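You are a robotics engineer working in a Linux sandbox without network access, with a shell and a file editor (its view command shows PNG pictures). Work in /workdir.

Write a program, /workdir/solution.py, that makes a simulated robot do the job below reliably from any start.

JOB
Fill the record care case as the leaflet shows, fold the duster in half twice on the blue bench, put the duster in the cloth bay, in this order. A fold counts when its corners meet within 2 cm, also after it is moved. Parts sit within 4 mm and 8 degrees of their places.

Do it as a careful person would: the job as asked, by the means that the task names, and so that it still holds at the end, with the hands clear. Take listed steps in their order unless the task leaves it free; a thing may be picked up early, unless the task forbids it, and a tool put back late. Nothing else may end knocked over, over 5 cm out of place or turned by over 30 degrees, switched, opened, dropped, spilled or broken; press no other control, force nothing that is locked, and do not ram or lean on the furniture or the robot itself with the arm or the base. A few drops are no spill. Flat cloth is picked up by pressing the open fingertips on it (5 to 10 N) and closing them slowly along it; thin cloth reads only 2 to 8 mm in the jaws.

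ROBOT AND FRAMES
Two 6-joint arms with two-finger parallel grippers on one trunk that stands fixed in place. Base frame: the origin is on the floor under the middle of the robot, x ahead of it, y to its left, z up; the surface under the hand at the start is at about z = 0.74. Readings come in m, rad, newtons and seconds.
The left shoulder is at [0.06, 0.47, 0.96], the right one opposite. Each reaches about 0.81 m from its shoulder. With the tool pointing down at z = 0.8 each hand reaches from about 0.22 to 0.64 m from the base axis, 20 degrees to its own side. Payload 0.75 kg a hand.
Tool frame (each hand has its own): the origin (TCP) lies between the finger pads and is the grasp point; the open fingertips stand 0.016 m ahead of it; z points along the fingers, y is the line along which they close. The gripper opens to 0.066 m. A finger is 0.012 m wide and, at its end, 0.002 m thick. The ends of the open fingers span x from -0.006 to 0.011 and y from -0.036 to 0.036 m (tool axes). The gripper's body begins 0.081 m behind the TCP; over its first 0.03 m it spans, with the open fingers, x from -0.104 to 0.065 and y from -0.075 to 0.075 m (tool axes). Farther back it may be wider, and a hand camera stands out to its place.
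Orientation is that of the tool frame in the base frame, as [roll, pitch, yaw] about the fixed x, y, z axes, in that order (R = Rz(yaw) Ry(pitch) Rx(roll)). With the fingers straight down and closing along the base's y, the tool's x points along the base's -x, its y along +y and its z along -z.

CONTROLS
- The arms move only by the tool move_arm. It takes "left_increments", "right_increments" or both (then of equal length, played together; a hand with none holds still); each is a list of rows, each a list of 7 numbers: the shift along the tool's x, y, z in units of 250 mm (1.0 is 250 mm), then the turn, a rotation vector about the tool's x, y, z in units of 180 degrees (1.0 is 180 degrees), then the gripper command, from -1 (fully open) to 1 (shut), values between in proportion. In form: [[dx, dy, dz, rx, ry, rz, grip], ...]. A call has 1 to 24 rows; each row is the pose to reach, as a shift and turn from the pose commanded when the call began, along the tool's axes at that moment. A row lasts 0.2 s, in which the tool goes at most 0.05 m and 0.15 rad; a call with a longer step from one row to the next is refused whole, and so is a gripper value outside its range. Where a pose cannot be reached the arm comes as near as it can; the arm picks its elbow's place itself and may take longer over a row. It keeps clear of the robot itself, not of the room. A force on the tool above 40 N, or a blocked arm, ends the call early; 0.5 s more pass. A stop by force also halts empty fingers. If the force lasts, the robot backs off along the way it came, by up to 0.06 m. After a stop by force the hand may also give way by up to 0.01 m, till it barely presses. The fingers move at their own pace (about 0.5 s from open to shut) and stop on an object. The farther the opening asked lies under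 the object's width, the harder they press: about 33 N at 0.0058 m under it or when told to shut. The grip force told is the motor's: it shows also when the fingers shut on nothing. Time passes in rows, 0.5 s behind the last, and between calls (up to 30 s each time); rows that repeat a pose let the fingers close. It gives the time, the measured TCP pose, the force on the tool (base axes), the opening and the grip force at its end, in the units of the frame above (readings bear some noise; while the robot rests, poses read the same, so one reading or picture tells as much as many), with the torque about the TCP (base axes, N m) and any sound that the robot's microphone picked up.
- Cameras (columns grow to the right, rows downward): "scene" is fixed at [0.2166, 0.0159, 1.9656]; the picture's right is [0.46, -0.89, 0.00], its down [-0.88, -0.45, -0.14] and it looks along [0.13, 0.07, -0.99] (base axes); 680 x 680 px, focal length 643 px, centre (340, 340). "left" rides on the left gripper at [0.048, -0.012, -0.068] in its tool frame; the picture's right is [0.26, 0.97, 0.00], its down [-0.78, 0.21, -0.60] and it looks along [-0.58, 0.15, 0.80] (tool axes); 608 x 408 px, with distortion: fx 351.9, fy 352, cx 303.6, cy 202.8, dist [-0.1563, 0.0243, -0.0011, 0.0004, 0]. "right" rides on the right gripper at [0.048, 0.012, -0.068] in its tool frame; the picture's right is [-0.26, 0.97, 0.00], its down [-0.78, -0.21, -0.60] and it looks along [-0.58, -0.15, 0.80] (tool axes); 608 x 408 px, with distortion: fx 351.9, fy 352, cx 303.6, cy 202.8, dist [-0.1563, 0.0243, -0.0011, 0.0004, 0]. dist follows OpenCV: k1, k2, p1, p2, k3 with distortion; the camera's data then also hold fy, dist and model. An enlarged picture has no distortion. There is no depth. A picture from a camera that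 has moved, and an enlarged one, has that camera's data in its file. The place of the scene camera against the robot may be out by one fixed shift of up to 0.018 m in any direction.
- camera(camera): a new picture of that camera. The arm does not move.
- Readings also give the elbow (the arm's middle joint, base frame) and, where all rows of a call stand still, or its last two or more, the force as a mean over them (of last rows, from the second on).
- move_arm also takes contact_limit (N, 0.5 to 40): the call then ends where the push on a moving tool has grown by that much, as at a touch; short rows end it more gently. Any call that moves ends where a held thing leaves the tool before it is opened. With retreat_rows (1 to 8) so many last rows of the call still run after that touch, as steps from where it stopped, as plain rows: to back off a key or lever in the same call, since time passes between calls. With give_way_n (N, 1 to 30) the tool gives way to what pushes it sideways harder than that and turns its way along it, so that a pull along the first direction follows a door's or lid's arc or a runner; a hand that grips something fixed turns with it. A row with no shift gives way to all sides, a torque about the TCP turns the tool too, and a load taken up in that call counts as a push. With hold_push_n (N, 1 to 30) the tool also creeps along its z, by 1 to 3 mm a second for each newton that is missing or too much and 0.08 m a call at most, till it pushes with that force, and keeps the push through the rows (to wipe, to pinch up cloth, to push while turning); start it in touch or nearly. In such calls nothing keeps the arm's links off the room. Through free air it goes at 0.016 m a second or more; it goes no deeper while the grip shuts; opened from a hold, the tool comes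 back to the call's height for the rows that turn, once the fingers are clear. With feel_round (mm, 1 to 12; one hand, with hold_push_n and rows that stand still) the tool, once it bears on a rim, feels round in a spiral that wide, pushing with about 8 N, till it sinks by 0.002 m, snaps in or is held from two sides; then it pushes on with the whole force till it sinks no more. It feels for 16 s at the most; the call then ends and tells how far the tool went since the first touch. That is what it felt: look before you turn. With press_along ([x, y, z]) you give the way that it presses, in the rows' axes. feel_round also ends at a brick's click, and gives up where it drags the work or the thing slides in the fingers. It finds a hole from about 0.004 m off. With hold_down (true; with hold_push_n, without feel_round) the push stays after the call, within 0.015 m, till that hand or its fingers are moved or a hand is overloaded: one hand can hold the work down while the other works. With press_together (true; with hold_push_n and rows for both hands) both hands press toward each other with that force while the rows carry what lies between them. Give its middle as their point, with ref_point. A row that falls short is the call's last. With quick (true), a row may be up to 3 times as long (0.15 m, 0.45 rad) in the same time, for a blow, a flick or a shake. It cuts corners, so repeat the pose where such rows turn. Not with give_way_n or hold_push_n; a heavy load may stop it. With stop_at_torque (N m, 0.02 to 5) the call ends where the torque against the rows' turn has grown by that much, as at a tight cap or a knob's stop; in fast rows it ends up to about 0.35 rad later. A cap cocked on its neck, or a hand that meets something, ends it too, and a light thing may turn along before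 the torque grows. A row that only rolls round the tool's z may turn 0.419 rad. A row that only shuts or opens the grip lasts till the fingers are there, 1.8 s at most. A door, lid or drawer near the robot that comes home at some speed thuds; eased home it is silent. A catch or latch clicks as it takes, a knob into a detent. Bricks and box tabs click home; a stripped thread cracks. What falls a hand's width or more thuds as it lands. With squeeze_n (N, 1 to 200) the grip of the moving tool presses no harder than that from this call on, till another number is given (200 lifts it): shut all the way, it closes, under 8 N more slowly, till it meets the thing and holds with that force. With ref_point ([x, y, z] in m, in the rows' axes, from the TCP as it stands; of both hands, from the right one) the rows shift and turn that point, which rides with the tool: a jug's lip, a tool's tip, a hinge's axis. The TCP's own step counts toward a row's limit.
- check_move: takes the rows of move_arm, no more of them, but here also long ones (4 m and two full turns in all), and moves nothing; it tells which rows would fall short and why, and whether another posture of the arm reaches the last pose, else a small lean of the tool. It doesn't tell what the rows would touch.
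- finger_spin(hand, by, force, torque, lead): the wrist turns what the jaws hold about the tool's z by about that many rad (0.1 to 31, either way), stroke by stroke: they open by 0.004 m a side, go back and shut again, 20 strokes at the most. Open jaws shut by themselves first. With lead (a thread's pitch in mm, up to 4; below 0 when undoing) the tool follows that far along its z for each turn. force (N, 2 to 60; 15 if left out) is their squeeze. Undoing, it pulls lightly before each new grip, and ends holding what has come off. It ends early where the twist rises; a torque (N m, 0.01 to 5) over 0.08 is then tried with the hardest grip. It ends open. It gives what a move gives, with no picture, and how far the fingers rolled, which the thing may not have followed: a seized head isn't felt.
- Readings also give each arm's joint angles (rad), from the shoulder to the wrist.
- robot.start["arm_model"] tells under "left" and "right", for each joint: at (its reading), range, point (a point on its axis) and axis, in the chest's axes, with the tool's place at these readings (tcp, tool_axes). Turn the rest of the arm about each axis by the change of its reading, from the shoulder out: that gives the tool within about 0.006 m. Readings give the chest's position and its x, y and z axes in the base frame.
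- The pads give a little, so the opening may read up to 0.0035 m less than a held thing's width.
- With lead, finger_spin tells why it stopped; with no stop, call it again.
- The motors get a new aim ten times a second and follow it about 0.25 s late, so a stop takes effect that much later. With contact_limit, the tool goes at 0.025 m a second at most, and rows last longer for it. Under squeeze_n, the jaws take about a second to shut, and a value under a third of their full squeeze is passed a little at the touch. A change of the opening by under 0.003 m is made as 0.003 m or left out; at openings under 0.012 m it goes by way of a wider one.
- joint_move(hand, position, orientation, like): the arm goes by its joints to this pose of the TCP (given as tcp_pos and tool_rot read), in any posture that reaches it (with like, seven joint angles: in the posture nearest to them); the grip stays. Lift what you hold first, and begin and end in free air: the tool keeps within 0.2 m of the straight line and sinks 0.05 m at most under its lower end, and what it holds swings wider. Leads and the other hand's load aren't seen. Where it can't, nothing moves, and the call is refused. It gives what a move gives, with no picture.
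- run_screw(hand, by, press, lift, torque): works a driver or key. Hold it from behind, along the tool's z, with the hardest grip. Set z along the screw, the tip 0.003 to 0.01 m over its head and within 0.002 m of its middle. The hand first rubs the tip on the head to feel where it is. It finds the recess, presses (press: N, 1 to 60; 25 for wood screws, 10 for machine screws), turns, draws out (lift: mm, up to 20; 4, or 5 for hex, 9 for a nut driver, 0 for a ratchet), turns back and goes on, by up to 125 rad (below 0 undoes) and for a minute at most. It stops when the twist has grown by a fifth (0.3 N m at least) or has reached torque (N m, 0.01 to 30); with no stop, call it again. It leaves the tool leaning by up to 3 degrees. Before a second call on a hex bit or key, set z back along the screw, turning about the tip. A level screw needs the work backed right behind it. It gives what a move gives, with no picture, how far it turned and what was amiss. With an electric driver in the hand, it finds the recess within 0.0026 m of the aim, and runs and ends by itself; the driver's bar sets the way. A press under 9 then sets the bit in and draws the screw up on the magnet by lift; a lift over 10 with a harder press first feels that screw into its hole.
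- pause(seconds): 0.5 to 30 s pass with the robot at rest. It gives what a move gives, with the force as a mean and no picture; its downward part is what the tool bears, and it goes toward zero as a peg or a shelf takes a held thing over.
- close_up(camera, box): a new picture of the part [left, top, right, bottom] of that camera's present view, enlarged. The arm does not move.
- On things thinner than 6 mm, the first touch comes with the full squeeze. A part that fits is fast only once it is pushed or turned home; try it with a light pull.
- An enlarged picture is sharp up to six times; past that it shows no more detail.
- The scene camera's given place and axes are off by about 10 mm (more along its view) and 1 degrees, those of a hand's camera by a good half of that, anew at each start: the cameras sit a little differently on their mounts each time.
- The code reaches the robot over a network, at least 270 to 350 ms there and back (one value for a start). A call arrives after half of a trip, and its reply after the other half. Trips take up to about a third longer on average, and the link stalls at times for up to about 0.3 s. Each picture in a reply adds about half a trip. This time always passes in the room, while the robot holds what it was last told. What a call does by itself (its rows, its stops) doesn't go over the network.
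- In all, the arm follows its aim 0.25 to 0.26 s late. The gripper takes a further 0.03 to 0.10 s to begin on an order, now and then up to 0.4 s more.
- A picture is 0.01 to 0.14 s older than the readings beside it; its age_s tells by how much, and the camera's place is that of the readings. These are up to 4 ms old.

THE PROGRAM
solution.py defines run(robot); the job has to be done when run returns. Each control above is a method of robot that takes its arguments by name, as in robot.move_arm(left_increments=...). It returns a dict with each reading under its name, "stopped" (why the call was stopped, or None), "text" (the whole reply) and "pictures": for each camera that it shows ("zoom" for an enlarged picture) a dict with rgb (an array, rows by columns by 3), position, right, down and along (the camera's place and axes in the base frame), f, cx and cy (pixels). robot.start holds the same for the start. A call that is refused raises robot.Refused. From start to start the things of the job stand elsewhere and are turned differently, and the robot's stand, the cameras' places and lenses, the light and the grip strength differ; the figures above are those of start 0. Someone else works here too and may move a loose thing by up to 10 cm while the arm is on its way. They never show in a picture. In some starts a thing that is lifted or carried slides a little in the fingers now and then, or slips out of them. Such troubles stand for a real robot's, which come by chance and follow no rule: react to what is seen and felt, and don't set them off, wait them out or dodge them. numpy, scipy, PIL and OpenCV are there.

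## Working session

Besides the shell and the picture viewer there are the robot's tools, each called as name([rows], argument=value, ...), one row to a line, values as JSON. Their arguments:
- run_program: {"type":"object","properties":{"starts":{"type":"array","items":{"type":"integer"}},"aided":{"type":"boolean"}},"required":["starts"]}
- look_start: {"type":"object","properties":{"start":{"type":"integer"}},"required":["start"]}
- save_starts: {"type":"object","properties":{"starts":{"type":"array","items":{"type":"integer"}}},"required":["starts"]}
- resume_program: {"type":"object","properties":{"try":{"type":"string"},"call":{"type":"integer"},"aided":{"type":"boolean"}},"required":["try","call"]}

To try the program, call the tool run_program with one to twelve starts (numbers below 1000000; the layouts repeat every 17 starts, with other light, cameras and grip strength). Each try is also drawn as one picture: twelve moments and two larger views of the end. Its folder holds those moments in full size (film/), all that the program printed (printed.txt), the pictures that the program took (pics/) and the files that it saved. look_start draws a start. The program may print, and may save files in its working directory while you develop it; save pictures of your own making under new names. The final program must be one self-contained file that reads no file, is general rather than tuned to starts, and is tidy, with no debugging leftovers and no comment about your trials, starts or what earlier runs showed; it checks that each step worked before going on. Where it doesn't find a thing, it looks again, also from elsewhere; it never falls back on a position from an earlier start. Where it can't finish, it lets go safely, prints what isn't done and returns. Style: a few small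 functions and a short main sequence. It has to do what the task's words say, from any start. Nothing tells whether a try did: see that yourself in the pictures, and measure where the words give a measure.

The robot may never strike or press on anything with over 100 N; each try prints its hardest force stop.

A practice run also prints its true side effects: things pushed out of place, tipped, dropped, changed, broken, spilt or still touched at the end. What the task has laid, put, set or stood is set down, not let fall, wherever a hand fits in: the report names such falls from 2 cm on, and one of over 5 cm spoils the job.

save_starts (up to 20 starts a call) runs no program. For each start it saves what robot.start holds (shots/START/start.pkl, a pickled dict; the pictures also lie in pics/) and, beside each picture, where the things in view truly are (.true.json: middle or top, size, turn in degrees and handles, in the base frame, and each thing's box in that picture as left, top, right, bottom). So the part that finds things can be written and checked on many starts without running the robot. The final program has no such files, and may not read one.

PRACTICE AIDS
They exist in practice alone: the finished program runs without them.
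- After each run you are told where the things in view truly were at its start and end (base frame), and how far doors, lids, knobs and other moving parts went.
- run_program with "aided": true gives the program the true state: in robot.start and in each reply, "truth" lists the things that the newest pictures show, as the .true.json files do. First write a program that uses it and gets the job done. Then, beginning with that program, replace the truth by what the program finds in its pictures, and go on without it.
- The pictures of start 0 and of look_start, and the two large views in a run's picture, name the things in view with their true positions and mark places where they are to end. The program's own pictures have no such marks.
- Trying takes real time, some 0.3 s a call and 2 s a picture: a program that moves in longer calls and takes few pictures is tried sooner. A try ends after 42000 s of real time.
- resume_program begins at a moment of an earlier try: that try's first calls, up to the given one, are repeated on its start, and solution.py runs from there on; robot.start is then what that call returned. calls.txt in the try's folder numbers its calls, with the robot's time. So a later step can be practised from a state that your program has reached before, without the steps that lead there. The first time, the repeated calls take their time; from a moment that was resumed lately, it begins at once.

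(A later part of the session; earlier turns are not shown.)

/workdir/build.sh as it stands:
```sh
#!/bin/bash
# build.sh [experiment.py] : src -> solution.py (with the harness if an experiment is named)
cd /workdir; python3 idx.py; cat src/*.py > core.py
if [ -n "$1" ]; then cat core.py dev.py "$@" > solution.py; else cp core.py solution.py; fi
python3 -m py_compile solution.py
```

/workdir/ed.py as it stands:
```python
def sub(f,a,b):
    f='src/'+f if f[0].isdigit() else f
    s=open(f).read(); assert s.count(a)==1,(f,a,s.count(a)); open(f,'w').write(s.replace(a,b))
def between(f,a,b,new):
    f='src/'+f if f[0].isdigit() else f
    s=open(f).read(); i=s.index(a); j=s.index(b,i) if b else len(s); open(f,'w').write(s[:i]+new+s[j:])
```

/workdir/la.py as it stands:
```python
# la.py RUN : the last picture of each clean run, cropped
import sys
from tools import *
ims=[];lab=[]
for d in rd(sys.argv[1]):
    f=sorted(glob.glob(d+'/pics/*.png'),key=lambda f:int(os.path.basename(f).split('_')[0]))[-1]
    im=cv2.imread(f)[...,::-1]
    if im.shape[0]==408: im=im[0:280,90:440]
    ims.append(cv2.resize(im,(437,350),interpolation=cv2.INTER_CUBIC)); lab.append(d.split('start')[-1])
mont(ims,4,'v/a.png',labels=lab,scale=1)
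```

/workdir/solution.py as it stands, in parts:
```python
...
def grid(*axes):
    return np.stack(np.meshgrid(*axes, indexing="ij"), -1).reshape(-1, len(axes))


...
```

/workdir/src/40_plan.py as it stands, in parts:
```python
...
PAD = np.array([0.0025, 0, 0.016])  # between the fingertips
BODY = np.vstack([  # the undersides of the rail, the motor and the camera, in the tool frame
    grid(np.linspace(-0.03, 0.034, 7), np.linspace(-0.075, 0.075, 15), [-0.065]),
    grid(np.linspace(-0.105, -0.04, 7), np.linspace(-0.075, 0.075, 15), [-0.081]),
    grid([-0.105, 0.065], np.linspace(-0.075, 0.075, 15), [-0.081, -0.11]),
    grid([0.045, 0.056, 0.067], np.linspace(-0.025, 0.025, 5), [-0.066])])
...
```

```bash
cd /workdir && python3 - <<'E'
from ed import *
f='src/40_plan.py'
sub(f,"# the undersides of the rail, the motor and the camera, in the tool frame","# the rail's underside and ends, and the undersides of the motor and the camera, in the tool frame")
sub(f,'''15), [-0.065]),
''','''15), [-0.065]),
    grid(np.linspace(-0.03, 0.034, 5), [-0.075, 0.075], np.linspace(-0.095, -0.14, 4)),
''')
E
./build.sh && diff bak/solution_218.py solution.py | grep '^[<>]' | cut -c1-170 | head -70; cp solution.py bak/solution_224.py; cp -r src bak/src_224
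```

```text
>     def tipped(self, turn):
>         """Its pose when turned so on a level surface, with its middle over the origin."""
>         T = pose(turn=turn) @ pose(-self.middle)
>         return raised(T, -apply(T, self.mesh)[..., 2].min())
> 
<         """The ways it can stand, or else lie or lean, on a level surface, with its middle over the origin."""
>         """The ways it can stand, or else lie or lean."""
<             T = pose(turn=tip) @ pose(-self.middle)
<             T = raised(T, -apply(T, self.mesh)[..., 2].min())
>             T = self.tipped(tip)
< BODY = np.vstack([  # the undersides of the rail, the motor and the camera, in the tool frame
> BODY = np.vstack([  # the rail's underside and ends, and the undersides of the motor and the camera, in the tool frame
>     grid(np.linspace(-0.03, 0.034, 5), [-0.075, 0.075], np.linspace(-0.095, -0.14, 4)),
> def heel(part, place):
>     """By how many quarter turns a long part has rolled over about its length."""
>     return round(np.arctan2(place[2, 1], place[2, 2]) / QUARTER_TURN) if part.long and abs(place[2, 0]) < 0.7 else 0
> 
> 
>     A long one that has rolled over is taken as if it stood.
<     place, found = scene.places[part], []
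>     over, found = heel(part, scene.places[part]), []
>     place = scene.places[part] @ about(part.middle, (-over * QUARTER_TURN, 0, 0))
<     low = part.band[0] + (0.005 if by_wall else 0 if direct or part.band[0] > 0.015 or scene.astray(part) else -0.005)
>     low = part.band[0] + (0.005 if by_wall or over else 0 if direct or part.band[0] > 0.015 or scene.astray(part) else -0.005)
<                     held = inv(grasp_pose(part, place, yaw, tilt, roll, along, low)) @ place
>                     held = inv(grasp_pose(part, place, yaw, tilt, roll, along, low)) @ scene.places[part]
>     A long one that has rolled over is set on an edge, past its balance, or else moved as it lies.
>     over = heel(part, place)
>     rolls = [(0, over * QUARTER_TURN - 0.92 * np.sign(over)), (2, over * QUARTER_TURN)] if over else [(0, 0)]
>     stances = [(extra, T @ part.tipped((roll, 0, 0))) for extra, roll in rolls for T in turned(np.eye(4), 18)]
<             goals += [(cost, T) for T in turned(pose(spot), 18)]
<             if lying(place) and room > 0.09:
>             goals += [(cost + extra, pose(spot) @ T) for extra, T in stances]
>             if lying(place) and not over and room > 0.09:
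> def at_rest(scene, part, T):
>     """The pose T, but with a long part flat on its nearest side where there is nothing for it to lean on."""
>     middle = apply(T, part.middle)
>     if not part.long or abs(T[2, 0]) > 0.7 or within(TRAY, apply(inv(scene.case), middle)) > 0:
>         return T
>     rest = flat(*middle[:2], support(scene.case, middle), heading(T)) @ part.tipped((heel(part, T) * QUARTER_TURN, 0, 0))
>     return rest if scene.clearance(apply(rest, part.mesh).reshape(-1, 3), [part]) > 0.003 else T
> 
> 
<             scene.places[part] = raised(T, -gap) if abs(gap) < 0.004 else T
>             scene.places[part] = at_rest(scene, part, raised(T, -gap) if abs(gap) < 0.004 else T)
< def let_go(scene, arm, part):
> def let_go(arm, part):
>     """Open the jaws a little and take the hand up, or out along its fingers where one of them is under the part."""
<     arm.move(raised(arm.T, 0.035), step=0.008)
>     arm.move(raised(arm.T, 0.035) if abs(arm.T[2, 1]) < 0.6 else arm.T @ pose((0, 0, -0.05)), step=0.008)
<     scene.places[part] = goal
<     let_go(scene, arm, part)
>     scene.places[part] = at_rest(scene, part, goal)
>     let_go(arm, part)
<     let_go(scene, arm, part)
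>     let_go(arm, part)
<             let_go(scene, arm, part)
>             let_go(arm, part)
<     let_go(scene, arm, part)
>     let_go(arm, part)
>             lost = None if move.goal[2, 2] > UPRIGHT else move.part
```

run_program(starts=[300,301,302,303,304,305,306,307,308,309,310,311])

```text
start 300: the program ran to its end; ended at 971 s after 393 calls; force stops 0; side effects: none; picture: runs/224_start300/film.png
truly, at the start (base frame, m): wash bottle middle [0.615, -0.135, 0.788], turned -82.0 degrees; stylus fluid bottle middle [0.616, -0.207, 0.771], turned -72.0 degrees; stylus brush middle [0.572, -0.339, 0.761], turned -104.0 degrees; record weight middle [0.55, -0.083, 0.762], turned -79.0 degrees; single adapter middle [0.558, -0.165, 0.754], turned -93.0 degrees; bubble level middle [0.545, -0.278, 0.753], turned -67.0 degrees; record brush middle [0.564, 0.022, 0.755], turned -92.0 degrees; spare stylus pod middle [0.611, -0.286, 0.756], turned -49.0 degrees; duster middle [0.47, 0.271, 0.742], its own corners [[0.301, 0.39, 0.741], [0.341, 0.115, 0.741], [0.637, 0.146, 0.741], [0.594, 0.438, 0.741]], 98% lying open; blue bench top [0.625, 0.1, 0.74], turned -90.0 degrees; cloth bay top [0.4, -0.071, 0.746], turned -90.0 degrees; record care case middle [0.4, -0.155, 0.755], turned -90.0 degrees
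truly, at the end (base frame, m): wash bottle middle [0.467, -0.202, 0.794], turned -37.0 degrees; stylus fluid bottle middle [0.467, -0.257, 0.777], turned -117.0 degrees; stylus brush middle [0.466, -0.308, 0.767], turned -28.0 degrees; record weight middle [0.401, -0.203, 0.768], turned -48.0 degrees; single adapter middle [0.4, -0.263, 0.76], turned -47.0 degrees; bubble level middle [0.4, -0.313, 0.759], turned 7.0 degrees; record brush middle [0.335, -0.224, 0.761], turned -90.0 degrees; spare stylus pod middle [0.335, -0.309, 0.762], turned 0.0 degrees; duster middle [0.401, -0.075, 0.748], its own corners [[0.478, -0.012, 0.747], [0.476, -0.011, 0.75], [0.476, -0.006, 0.749], [0.475, -0.007, 0.748]], 26% lying open; blue bench top [0.625, 0.1, 0.74], turned -90.0 degrees; cloth bay top [0.4, -0.071, 0.746], turned -90.0 degrees

start 301: the program ran to its end; ended at 986 s after 394 calls; force stops 0; side effects: none; picture: runs/224_start301/film.png
truly, at the start (base frame, m): wash bottle middle [0.63, -0.158, 0.788], turned -56.0 degrees; stylus fluid bottle middle [0.603, -0.238, 0.771], turned -107.0 degrees; stylus brush middle [0.643, -0.224, 0.761], turned -90.0 degrees; record weight middle [0.63, -0.063, 0.762], turned -98.0 degrees; single adapter middle [0.547, -0.183, 0.754], turned -65.0 degrees; bubble level middle [0.534, -0.263, 0.753], turned -95.0 degrees; record brush middle [0.571, 0.073, 0.755], turned -97.0 degrees; spare stylus pod middle [0.634, -0.311, 0.756], turned -86.0 degrees; duster middle [0.47, 0.271, 0.742], its own corners [[0.301, 0.39, 0.741], [0.341, 0.115, 0.741], [0.637, 0.146, 0.741], [0.594, 0.438, 0.741]], 98% lying open; blue bench top [0.625, 0.1, 0.74], turned -90.0 degrees; cloth bay top [0.4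, -0.071, 0.746], turned -90.0 degrees; record care case middle [0.4, -0.155, 0.755], turned -90.0 degrees
truly, at the end (base frame, m): wash bottle middle [0.467, -0.202, 0.794], turned -11.0 degrees; stylus fluid bottle middle [0.466, -0.257, 0.777], turned -137.0 degrees; stylus brush middle [0.466, -0.31, 0.767], turned -30.0 degrees; record weight middle [0.4, -0.204, 0.768], turned -53.0 degrees; single adapter middle [0.399, -0.264, 0.76], turned 10.0 degrees; bubble level middle [0.4, -0.314, 0.759], turned -5.0 degrees; record brush middle [0.334, -0.225, 0.761], turned -90.0 degrees; spare stylus pod middle [0.334, -0.31, 0.762], turned -1.0 degrees; duster middle [0.412, -0.085, 0.748], its own corners [[0.491, -0.024, 0.747], [0.49, -0.024, 0.75], [0.491, -0.022, 0.749], [0.491, -0.022, 0.747]], 26% lying open; blue bench top [0.625, 0.1, 0.74], turned -90.0 degrees; cloth bay top [0.4, -0.071, 0.746], turned -90.0 degrees

start 302: the program ran to its end; ended at 1037 s after 418 calls; force stops 0; side effects: none; picture: runs/224_start302/film.png
truly, at the start (base frame, m): wash bottle middle [0.638, -0.094, 0.788], turned -111.0 degrees; stylus fluid bottle middle [0.619, -0.221, 0.771], turned -73.0 degrees; stylus brush middle [0.531, -0.366, 0.761], turned -85.0 degrees; record weight middle [0.562, -0.07, 0.762], turned -89.0 degrees; single adapter middle [0.553, -0.191, 0.754], turned -86.0 degrees; bubble level middle [0.539, -0.275, 0.753], turned -87.0 degrees; record brush middle [0.565, 0.021, 0.755], turned -96.0 degrees; spare stylus pod middle [0.662, -0.292, 0.756], turned -109.0 degrees; duster middle [0.47, 0.271, 0.742], its own corners [[0.301, 0.39, 0.741], [0.341, 0.115, 0.741], [0.637, 0.146, 0.741], [0.594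, 0.438, 0.741]], 98% lying open; blue bench top [0.625, 0.1, 0.74], turned -90.0 degrees; cloth bay top [0.4, -0.071, 0.746], turned -90.0 degrees; record care case middle [0.4, -0.155, 0.755], turned -90.0 degrees
truly, at the end (base frame, m): wash bottle middle [0.466, -0.202, 0.794], turned -36.0 degrees; stylus fluid bottle middle [0.467, -0.257, 0.777], turned -118.0 degrees; stylus brush middle [0.467, -0.308, 0.767], turned 35.0 degrees; record weight middle [0.399, -0.204, 0.768], turned -59.0 degrees; single adapter middle [0.401, -0.263, 0.76], turned 23.0 degrees; bubble level middle [0.4, -0.314, 0.759], turned 2.0 degrees; record brush middle [0.334, -0.224, 0.761], turned -90.0 degrees; spare stylus pod middle [0.335, -0.309, 0.762], turned 178.0 degrees; duster middle [0.404, -0.078, 0.748], its own corners [[0.486, -0.018, 0.747], [0.481, -0.017, 0.75], [0.483, -0.015, 0.748], [0.483, -0.016, 0.747]], 26% lying open; blue bench top [0.625, 0.1, 0.74], turned -90.0 degrees; cloth bay top [0.4, -0.071, 0.746], turned -90.0 degrees

start 303: the program ran to its end; ended at 1044 s after 418 calls; force stops 0; side effects: none; picture: runs/224_start303/film.png
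truly, at the start (base frame, m): wash bottle middle [0.625, -0.059, 0.788], turned -72.0 degrees; stylus fluid bottle middle [0.605, -0.256, 0.771], turned -117.0 degrees; stylus brush middle [0.532, -0.353, 0.761], turned -94.0 degrees; record weight middle [0.547, -0.085, 0.762], turned -90.0 degrees; single adapter middle [0.579, -0.169, 0.754], turned -84.0 degrees; bubble level middle [0.556, -0.246, 0.753], turned -100.0 degrees; record brush middle [0.548, 0.013, 0.755], turned -105.0 degrees; spare stylus pod middle [0.615, -0.315, 0.756], turned -105.0 degrees; duster middle [0.47, 0.271, 0.742], its own corners [[0.301, 0.39, 0.741], [0.341, 0.115, 0.741], [0.637, 0.146, 0.741], [0.594, 0.438, 0.741]], 98% lying open; blue bench top [0.625, 0.1, 0.74], turned -90.0 degrees; cloth bay top [0.4, -0.071, 0.746], turned -90.0 degrees; record care case middle [0.4, -0.155, 0.755], turned -90.0 degrees
truly, at the end (base frame, m): wash bottle middle [0.466, -0.201, 0.794], turned 32.0 degrees; stylus fluid bottle middle [0.466, -0.258, 0.777], turned -148.0 degrees; stylus brush middle [0.467, -0.309, 0.767], turned 25.0 degrees; record weight middle [0.399, -0.204, 0.768], turned -61.0 degrees; single adapter middle [0.399, -0.265, 0.76], turned -26.0 degrees; bubble level middle [0.401, -0.313, 0.759], turned 5.0 degrees; record brush middle [0.334, -0.225, 0.761], turned -90.0 degrees; spare stylus pod middle [0.334, -0.309, 0.762], turned -90.0 degrees; duster middle [0.387, -0.059, 0.751], its own corners [[0.431, 0.023, 0.76], [0.425, 0.022, 0.765], [0.426, 0.023, 0.765], [0.43, 0.023, 0.764]], 25% lying open; blue bench top [0.625, 0.1, 0.74], turned -90.0 degrees; cloth bay top [0.4, -0.071, 0.746], turned -90.0 degrees

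start 304: the program ran to its end; ended at 1014 s after 407 calls; force stops 0; side effects: none; picture: runs/224_start304/film.png
truly, at the start (base frame, m): wash bottle middle [0.535, -0.074, 0.788], turned -87.0 degrees; stylus fluid bottle middle [0.601, -0.242, 0.771], turned -55.0 degrees; stylus brush middle [0.53, -0.347, 0.761], turned -104.0 degrees; record weight middle [0.599, -0.072, 0.762], turned -87.0 degrees; single adapter middle [0.55, -0.168, 0.754], turned -98.0 degrees; bubble level middle [0.639, -0.189, 0.753], turned -92.0 degrees; record brush middle [0.595, 0.032, 0.755], turned -62.0 degrees; spare stylus pod middle [0.613, -0.309, 0.756], turned -64.0 degrees; duster middle [0.47, 0.271, 0.742], its own corners [[0.301, 0.39, 0.741], [0.341, 0.115, 0.741], [0.637, 0.146, 0.741], [0.594, 0.438, 0.741]], 98% lying open; blue bench top [0.625, 0.1, 0.74], turned -90.0 degrees; cloth bay top [0.4, -0.071, 0.746], turned -90.0 degrees; record care case middle [0.4, -0.155, 0.755], turned -90.0 degrees
truly, at the end (base frame, m): wash bottle middle [0.467, -0.201, 0.794], turned -103.0 degrees; stylus fluid bottle middle [0.467, -0.256, 0.777], turned -70.0 degrees; stylus brush middle [0.468, -0.308, 0.767], turned 1.0 degrees; record weight middle [0.4, -0.203, 0.768], turned -58.0 degrees; single adapter middle [0.4, -0.264, 0.76], turned -23.0 degrees; bubble level middle [0.401, -0.311, 0.759], turned 131.0 degrees; record brush middle [0.335, -0.224, 0.761], turned -90.0 degrees; spare stylus pod middle [0.336, -0.308, 0.762], turned 0.0 degrees; duster middle [0.394, -0.069, 0.748], its own corners [[0.462, 0.003, 0.747], [0.461, 0.003, 0.75], [0.46, 0.006, 0.748], [0.459, 0.005, 0.747]], 26% lying open; blue bench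 top [0.625, 0.1, 0.74], turned -90.0 degrees; cloth bay top [0.4, -0.07, 0.746], turned -90.0 degrees

start 305: the program ran to its end; ended at 1118 s after 452 calls; force stops 0; side effects: none; picture: runs/224_start305/film.png
truly, at the start (base frame, m): wash bottle middle [0.649, -0.144, 0.788], turned -81.0 degrees; stylus fluid bottle middle [0.598, -0.219, 0.771], turned -103.0 degrees; stylus brush middle [0.595, -0.339, 0.761], turned -55.0 degrees; record weight middle [0.63, -0.061, 0.762], turned -107.0 degrees; single adapter middle [0.55, -0.141, 0.754], turned -84.0 degrees; bubble level middle [0.562, -0.269, 0.753], turned -77.0 degrees; record brush middle [0.574, 0.05, 0.755], turned -65.0 degrees; spare stylus pod middle [0.635, -0.287, 0.756], turned -115.0 degrees; duster middle [0.47, 0.271, 0.742], its own corners [[0.301, 0.39, 0.741], [0.341, 0.115, 0.741], [0.637, 0.146, 0.741], [0.594, 0.439, 0.741]], 98% lying open; blue bench top [0.625, 0.1, 0.74], turned -90.0 degrees; cloth bay top [0.4, -0.071, 0.746], turned -90.0 degrees; record care case middle [0.4, -0.155, 0.755], turned -90.0 degrees
truly, at the end (base frame, m): wash bottle middle [0.469, -0.2, 0.794], turned -21.0 degrees; stylus fluid bottle middle [0.471, -0.255, 0.777], turned -118.0 degrees; stylus brush middle [0.471, -0.307, 0.767], turned 35.0 degrees; record weight middle [0.404, -0.203, 0.768], turned -61.0 degrees; single adapter middle [0.405, -0.263, 0.76], turned -9.0 degrees; bubble level middle [0.404, -0.313, 0.759], turned -16.0 degrees; record brush middle [0.338, -0.224, 0.761], turned -89.0 degrees; spare stylus pod middle [0.34, -0.309, 0.762], turned -180.0 degrees; duster middle [0.39, -0.069, 0.748], its own corners [[0.452,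 0.008, 0.747], [0.452, 0.008, 0.75], [0.452, 0.011, 0.748], [0.451, 0.009, 0.747]], 26% lying open; blue bench top [0.625, 0.1, 0.74], turned -90.0 degrees; cloth bay top [0.402, -0.07, 0.746], turned -89.0 degrees

start 306: the program ran to its end; ended at 1045 s after 414 calls; force stops 0; side effects: none; picture: runs/224_start306/film.png
truly, at the start (base frame, m): wash bottle middle [0.678, -0.133, 0.788], turned -106.0 degrees; stylus fluid bottle middle [0.601, -0.178, 0.771], turned -86.0 degrees; stylus brush middle [0.559, -0.227, 0.761], turned -109.0 degrees; record weight middle [0.553, -0.098, 0.762], turned -86.0 degrees; single adapter middle [0.544, -0.159, 0.754], turned -90.0 degrees; bubble level middle [0.65, -0.189, 0.753], turned -57.0 degrees; record brush middle [0.554, 0.023, 0.755], turned -112.0 degrees; spare stylus pod middle [0.63, -0.328, 0.756], turned -48.0 degrees; duster middle [0.47, 0.271, 0.742], its own corners [[0.301, 0.39, 0.741], [0.341, 0.115, 0.741], [0.637, 0.146, 0.741], [0.594, 0.438, 0.741]], 98% lying open; blue bench top [0.625, 0.1, 0.74], turned -90.0 degrees; cloth bay top [0.4, -0.071, 0.746], turned -90.0 degrees
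truly, at the end (base frame, m): wash bottle middle [0.465, -0.201, 0.794], turned -153.0 degrees; stylus fluid bottle middle [0.467, -0.257, 0.777], turned -117.0 degrees; stylus brush middle [0.467, -0.309, 0.767], turned -34.0 degrees; record weight middle [0.401, -0.204, 0.768], turned -42.0 degrees; single adapter middle [0.4, -0.265, 0.76], turned -32.0 degrees; bubble level middle [0.4, -0.312, 0.759], turned -163.0 degrees; record brush middle [0.335, -0.224, 0.761], turned -90.0 degrees; spare stylus pod middle [0.334, -0.309, 0.762], turned 179.0 degrees; duster middle [0.396, -0.074, 0.748], its own corners [[0.468, -0.005, 0.747], [0.465, -0.003, 0.749], [0.465, -0.001, 0.748], [0.466, -0.003, 0.747]], 25% lying open; blue bench top [0.625, 0.1, 0.74], turned -90.0 degrees; cloth bay top [0.4, -0.071, 0.746], turned -90.0 degrees

start 307: the program ran to its end; ended at 979 s after 394 calls; force stops 0; side effects: none; picture: runs/224_start307/film.png
truly, at the start (base frame, m): wash bottle middle [0.651, -0.145, 0.788], turned -109.0 degrees; stylus fluid bottle middle [0.596, -0.24, 0.771], turned -86.0 degrees; stylus brush middle [0.539, -0.373, 0.761], turned -102.0 degrees; record weight middle [0.619, -0.073, 0.762], turned -94.0 degrees; single adapter middle [0.542, -0.129, 0.754], turned -108.0 degrees; bubble level middle [0.643, -0.209, 0.753], turned -93.0 degrees; record brush middle [0.581, 0.018, 0.755], turned -45.0 degrees; spare stylus pod middle [0.547, -0.258, 0.756], turned -78.0 degrees; duster middle [0.47, 0.271, 0.742], its own corners [[0.301, 0.39, 0.741], [0.341, 0.115, 0.741], [0.637, 0.146, 0.741], [0.594, 0.438, 0.741]], 98% lying open; blue bench top [0.625, 0.1, 0.74], turned -90.0 degrees; cloth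 bay top [0.4, -0.071, 0.746], turned -90.0 degrees; record care case middle [0.4, -0.155, 0.755], turned -90.0 degrees
truly, at the end (base frame, m): wash bottle middle [0.465, -0.201, 0.794], turned -140.0 degrees; stylus fluid bottle middle [0.466, -0.256, 0.777], turned -102.0 degrees; stylus brush middle [0.467, -0.308, 0.767], turned 18.0 degrees; record weight middle [0.401, -0.203, 0.768], turned -95.0 degrees; single adapter middle [0.4, -0.263, 0.76], turned -48.0 degrees; bubble level middle [0.401, -0.312, 0.759], turned 146.0 degrees; record brush middle [0.334, -0.225, 0.761], turned -90.0 degrees; spare stylus pod middle [0.335, -0.308, 0.762], turned 1.0 degrees; duster middle [0.392, -0.066, 0.751], its own corners [[0.451, 0.012, 0.747], [0.452, 0.009, 0.75], [0.453, 0.013, 0.748], [0.451, 0.013, 0.748]], 25% lying open; blue bench top [0.625, 0.1, 0.74], turned -90.0 degrees; cloth bay top [0.4, -0.071, 0.746], turned -90.0 degrees

start 308: the program ran to its end; ended at 1065 s after 431 calls; force stops 0; side effects: none; picture: runs/224_start308/film.png
truly, at the start (base frame, m): wash bottle middle [0.595, -0.103, 0.788], turned -98.0 degrees; stylus fluid bottle middle [0.651, -0.128, 0.771], turned -69.0 degrees; stylus brush middle [0.581, -0.349, 0.761], turned -61.0 degrees; record weight middle [0.64, -0.028, 0.762], turned -97.0 degrees; single adapter middle [0.561, -0.18, 0.754], turned -74.0 degrees; bubble level middle [0.638, -0.187, 0.753], turned -108.0 degrees; record brush middle [0.568, 0.007, 0.755], turned -88.0 degrees; spare stylus pod middle [0.586, -0.261, 0.756], turned -70.0 degrees; duster middle [0.47, 0.271, 0.742], its own corners [[0.301, 0.39, 0.741], [0.341, 0.115, 0.741], [0.637, 0.146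, 0.741], [0.594, 0.438, 0.741]], 98% lying open; blue bench top [0.625, 0.1, 0.74], turned -90.0 degrees; cloth bay top [0.4, -0.071, 0.746], turned -90.0 degrees
truly, at the end (base frame, m): wash bottle middle [0.467, -0.201, 0.794], turned -98.0 degrees; stylus fluid bottle middle [0.465, -0.258, 0.777], turned -129.0 degrees; stylus brush middle [0.467, -0.31, 0.767], turned -17.0 degrees; record weight middle [0.4, -0.204, 0.768], turned -97.0 degrees; single adapter middle [0.4, -0.264, 0.76], turned -14.0 degrees; bubble level middle [0.399, -0.313, 0.759], turned 132.0 degrees; record brush middle [0.335, -0.224, 0.761], turned -90.0 degrees; spare stylus pod middle [0.335, -0.308, 0.762], turned 0.0 degrees; duster middle [0.403, -0.076, 0.748], its own corners [[0.479, -0.01, 0.747], [0.476, -0.01, 0.75], [0.478, -0.008, 0.748], [0.477, -0.008, 0.747]], 26% lying open; blue bench top [0.625, 0.1, 0.74], turned -90.0 degrees; cloth bay top [0.4, -0.071, 0.746], turned -90.0 degrees

start 309: the program ran to its end; ended at 1094 s after 447 calls; force stops 0; side effects: none; picture: runs/224_start309/film.png
truly, at the start (base frame, m): wash bottle middle [0.613, -0.144, 0.788], turned -91.0 degrees; stylus fluid bottle middle [0.612, -0.245, 0.771], turned -79.0 degrees; stylus brush middle [0.549, -0.333, 0.761], turned -105.0 degrees; record weight middle [0.571, -0.071, 0.762], turned -89.0 degrees; single adapter middle [0.557, -0.194, 0.754], turned -79.0 degrees; bubble level middle [0.56, -0.271, 0.753], turned -114.0 degrees; record brush middle [0.599, 0.037, 0.755], turned -92.0 degrees; spare stylus pod middle [0.618, -0.326, 0.756], turned -89.0 degrees; duster middle [0.47, 0.271, 0.742], its own corners [[0.301, 0.39,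 0.741], [0.341, 0.115, 0.741], [0.637, 0.146, 0.741], [0.594, 0.438, 0.741]], 98% lying open; blue bench top [0.625, 0.1, 0.74], turned -90.0 degrees; cloth bay top [0.4, -0.071, 0.746], turned -90.0 degrees; record care case middle [0.4, -0.155, 0.755], turned -90.0 degrees
truly, at the end (base frame, m): wash bottle middle [0.468, -0.201, 0.794], turned -43.0 degrees; stylus fluid bottle middle [0.468, -0.256, 0.777], turned -80.0 degrees; stylus brush middle [0.469, -0.308, 0.767], turned -14.0 degrees; record weight middle [0.402, -0.202, 0.768], turned -44.0 degrees; single adapter middle [0.402, -0.263, 0.76], turned 11.0 degrees; bubble level middle [0.403, -0.313, 0.759], turned -25.0 degrees; record brush middle [0.336, -0.225, 0.761], turned 90.0 degrees; spare stylus pod middle [0.337, -0.307, 0.762], turned 90.0 degrees; duster middle [0.396, -0.07, 0.748], its own corners [[0.468, 0.0, 0.747], [0.466, 0.0, 0.75], [0.465, 0.002, 0.748], [0.466, 0.001, 0.747]], 26% lying open; blue bench top [0.625, 0.1, 0.74], turned -90.0 degrees; cloth bay top [0.401, -0.07, 0.746], turned -90.0 degrees

start 310: the program ran to its end; ended at 1243 s after 487 calls; force stops 0; side effects: none; picture: runs/224_start310/film.png
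truly, at the start (base frame, m): wash bottle middle [0.652, -0.155, 0.788], turned -71.0 degrees; stylus fluid bottle middle [0.707, -0.162, 0.771], turned -68.0 degrees; stylus brush middle [0.587, -0.321, 0.761], turned -76.0 degrees; record weight middle [0.635, -0.061, 0.762], turned -55.0 degrees; single adapter middle [0.554, -0.172, 0.754], turned -95.0 degrees; bubble level middle [0.549, -0.273, 0.753], turned -105.0 degrees; record brush middle [0.542, -0.004, 0.755], turned -98.0 degrees; spare stylus pod middle [0.631, -0.255, 0.756], turned -56.0 degrees; duster middle [0.47, 0.271, 0.742], its own corners [[0.301, 0.39, 0.741], [0.341, 0.115, 0.741], [0.637, 0.146, 0.741], [0.594, 0.439, 0.741]], 98% lying open; blue bench top [0.625, 0.1, 0.74], turned -90.0 degrees; cloth bay top [0.4, -0.071, 0.746], turned -90.0 degrees; record care case middle [0.4, -0.155, 0.755], turned -90.0 degrees
truly, at the end (base frame, m): wash bottle middle [0.467, -0.2, 0.794], turned 6.0 degrees; stylus fluid bottle middle [0.468, -0.256, 0.777], turned -25.0 degrees; stylus brush middle [0.468, -0.309, 0.767], turned -62.0 degrees; record weight middle [0.402, -0.203, 0.768], turned 7.0 degrees; single adapter middle [0.402, -0.264, 0.76], turned -18.0 degrees; bubble level middle [0.401, -0.313, 0.759], turned -43.0 degrees; record brush middle [0.334, -0.225, 0.761], turned -90.0 degrees; spare stylus pod middle [0.335, -0.308, 0.762], turned -179.0 degrees; duster middle [0.404, -0.074, 0.75], its own corners [[0.476, -0.006, 0.747], [0.477, -0.011, 0.75], [0.477, -0.005, 0.748], [0.475, -0.005, 0.747]], 25% lying open; blue bench top [0.625, 0.1, 0.74], turned -90.0 degrees; cloth bay top [0.4, -0.071, 0.746], turned -90.0 degrees

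start 311: the program ran to its end; ended at 1013 s after 401 calls; force stops 0; side effects: none; picture: runs/224_start311/film.png
truly, at the start (base frame, m): wash bottle middle [0.644, -0.158, 0.788], turned -56.0 degrees; stylus fluid bottle middle [0.667, -0.229, 0.771], turned -64.0 degrees; stylus brush middle [0.55, -0.337, 0.761], turned -75.0 degrees; record weight middle [0.561, -0.075, 0.762], turned -99.0 degrees; single adapter middle [0.563, -0.152, 0.754], turned -68.0 degrees; bubble level middle [0.612, -0.238, 0.753], turned -85.0 degrees; record brush middle [0.574, 0.059, 0.755], turned -74.0 degrees; spare stylus pod middle [0.642, -0.331, 0.756], turned -52.0 degrees; duster middle [0.47, 0.271, 0.742], its own corners [[0.301, 0.39, 0.741], [0.341, 0.115, 0.741], [0.637, 0.146, 0.741], [0.594, 0.438, 0.741]], 98% lying open; blue bench top [0.625, 0.1, 0.74], turned -90.0 degrees; cloth bay top [0.4, -0.071, 0.746], turned -90.0 degrees; record care case middle [0.4, -0.155, 0.755], turned -90.0 degrees
truly, at the end (base frame, m): wash bottle middle [0.463, -0.202, 0.794], turned -100.0 degrees; stylus fluid bottle middle [0.463, -0.258, 0.777], turned -126.0 degrees; stylus brush middle [0.461, -0.31, 0.767], turned 13.0 degrees; record weight middle [0.396, -0.204, 0.768], turned -69.0 degrees; single adapter middle [0.396, -0.266, 0.76], turned -24.0 degrees; bubble level middle [0.396, -0.315, 0.759], turned 154.0 degrees; record brush middle [0.331, -0.225, 0.761], turned -90.0 degrees; spare stylus pod middle [0.33, -0.309, 0.762], turned 180.0 degrees; duster middle [0.402, -0.081, 0.748], its own corners [[0.485, -0.024, 0.747], [0.479, -0.021, 0.749], [0.481, -0.019, 0.748], [0.483, -0.021, 0.747]], 26% lying open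; blue bench top [0.625, 0.1, 0.74], turned -90.0 degrees; cloth bay top [0.397, -0.072, 0.746], turned -90.0 degrees
```

```bash
cd /workdir && cmp solution.py bak/solution_224.py && echo same && wc -l solution.py && python3 la.py 224 && ls v/a.png
```

```text
same
1867 solution.py
v/a.png
```

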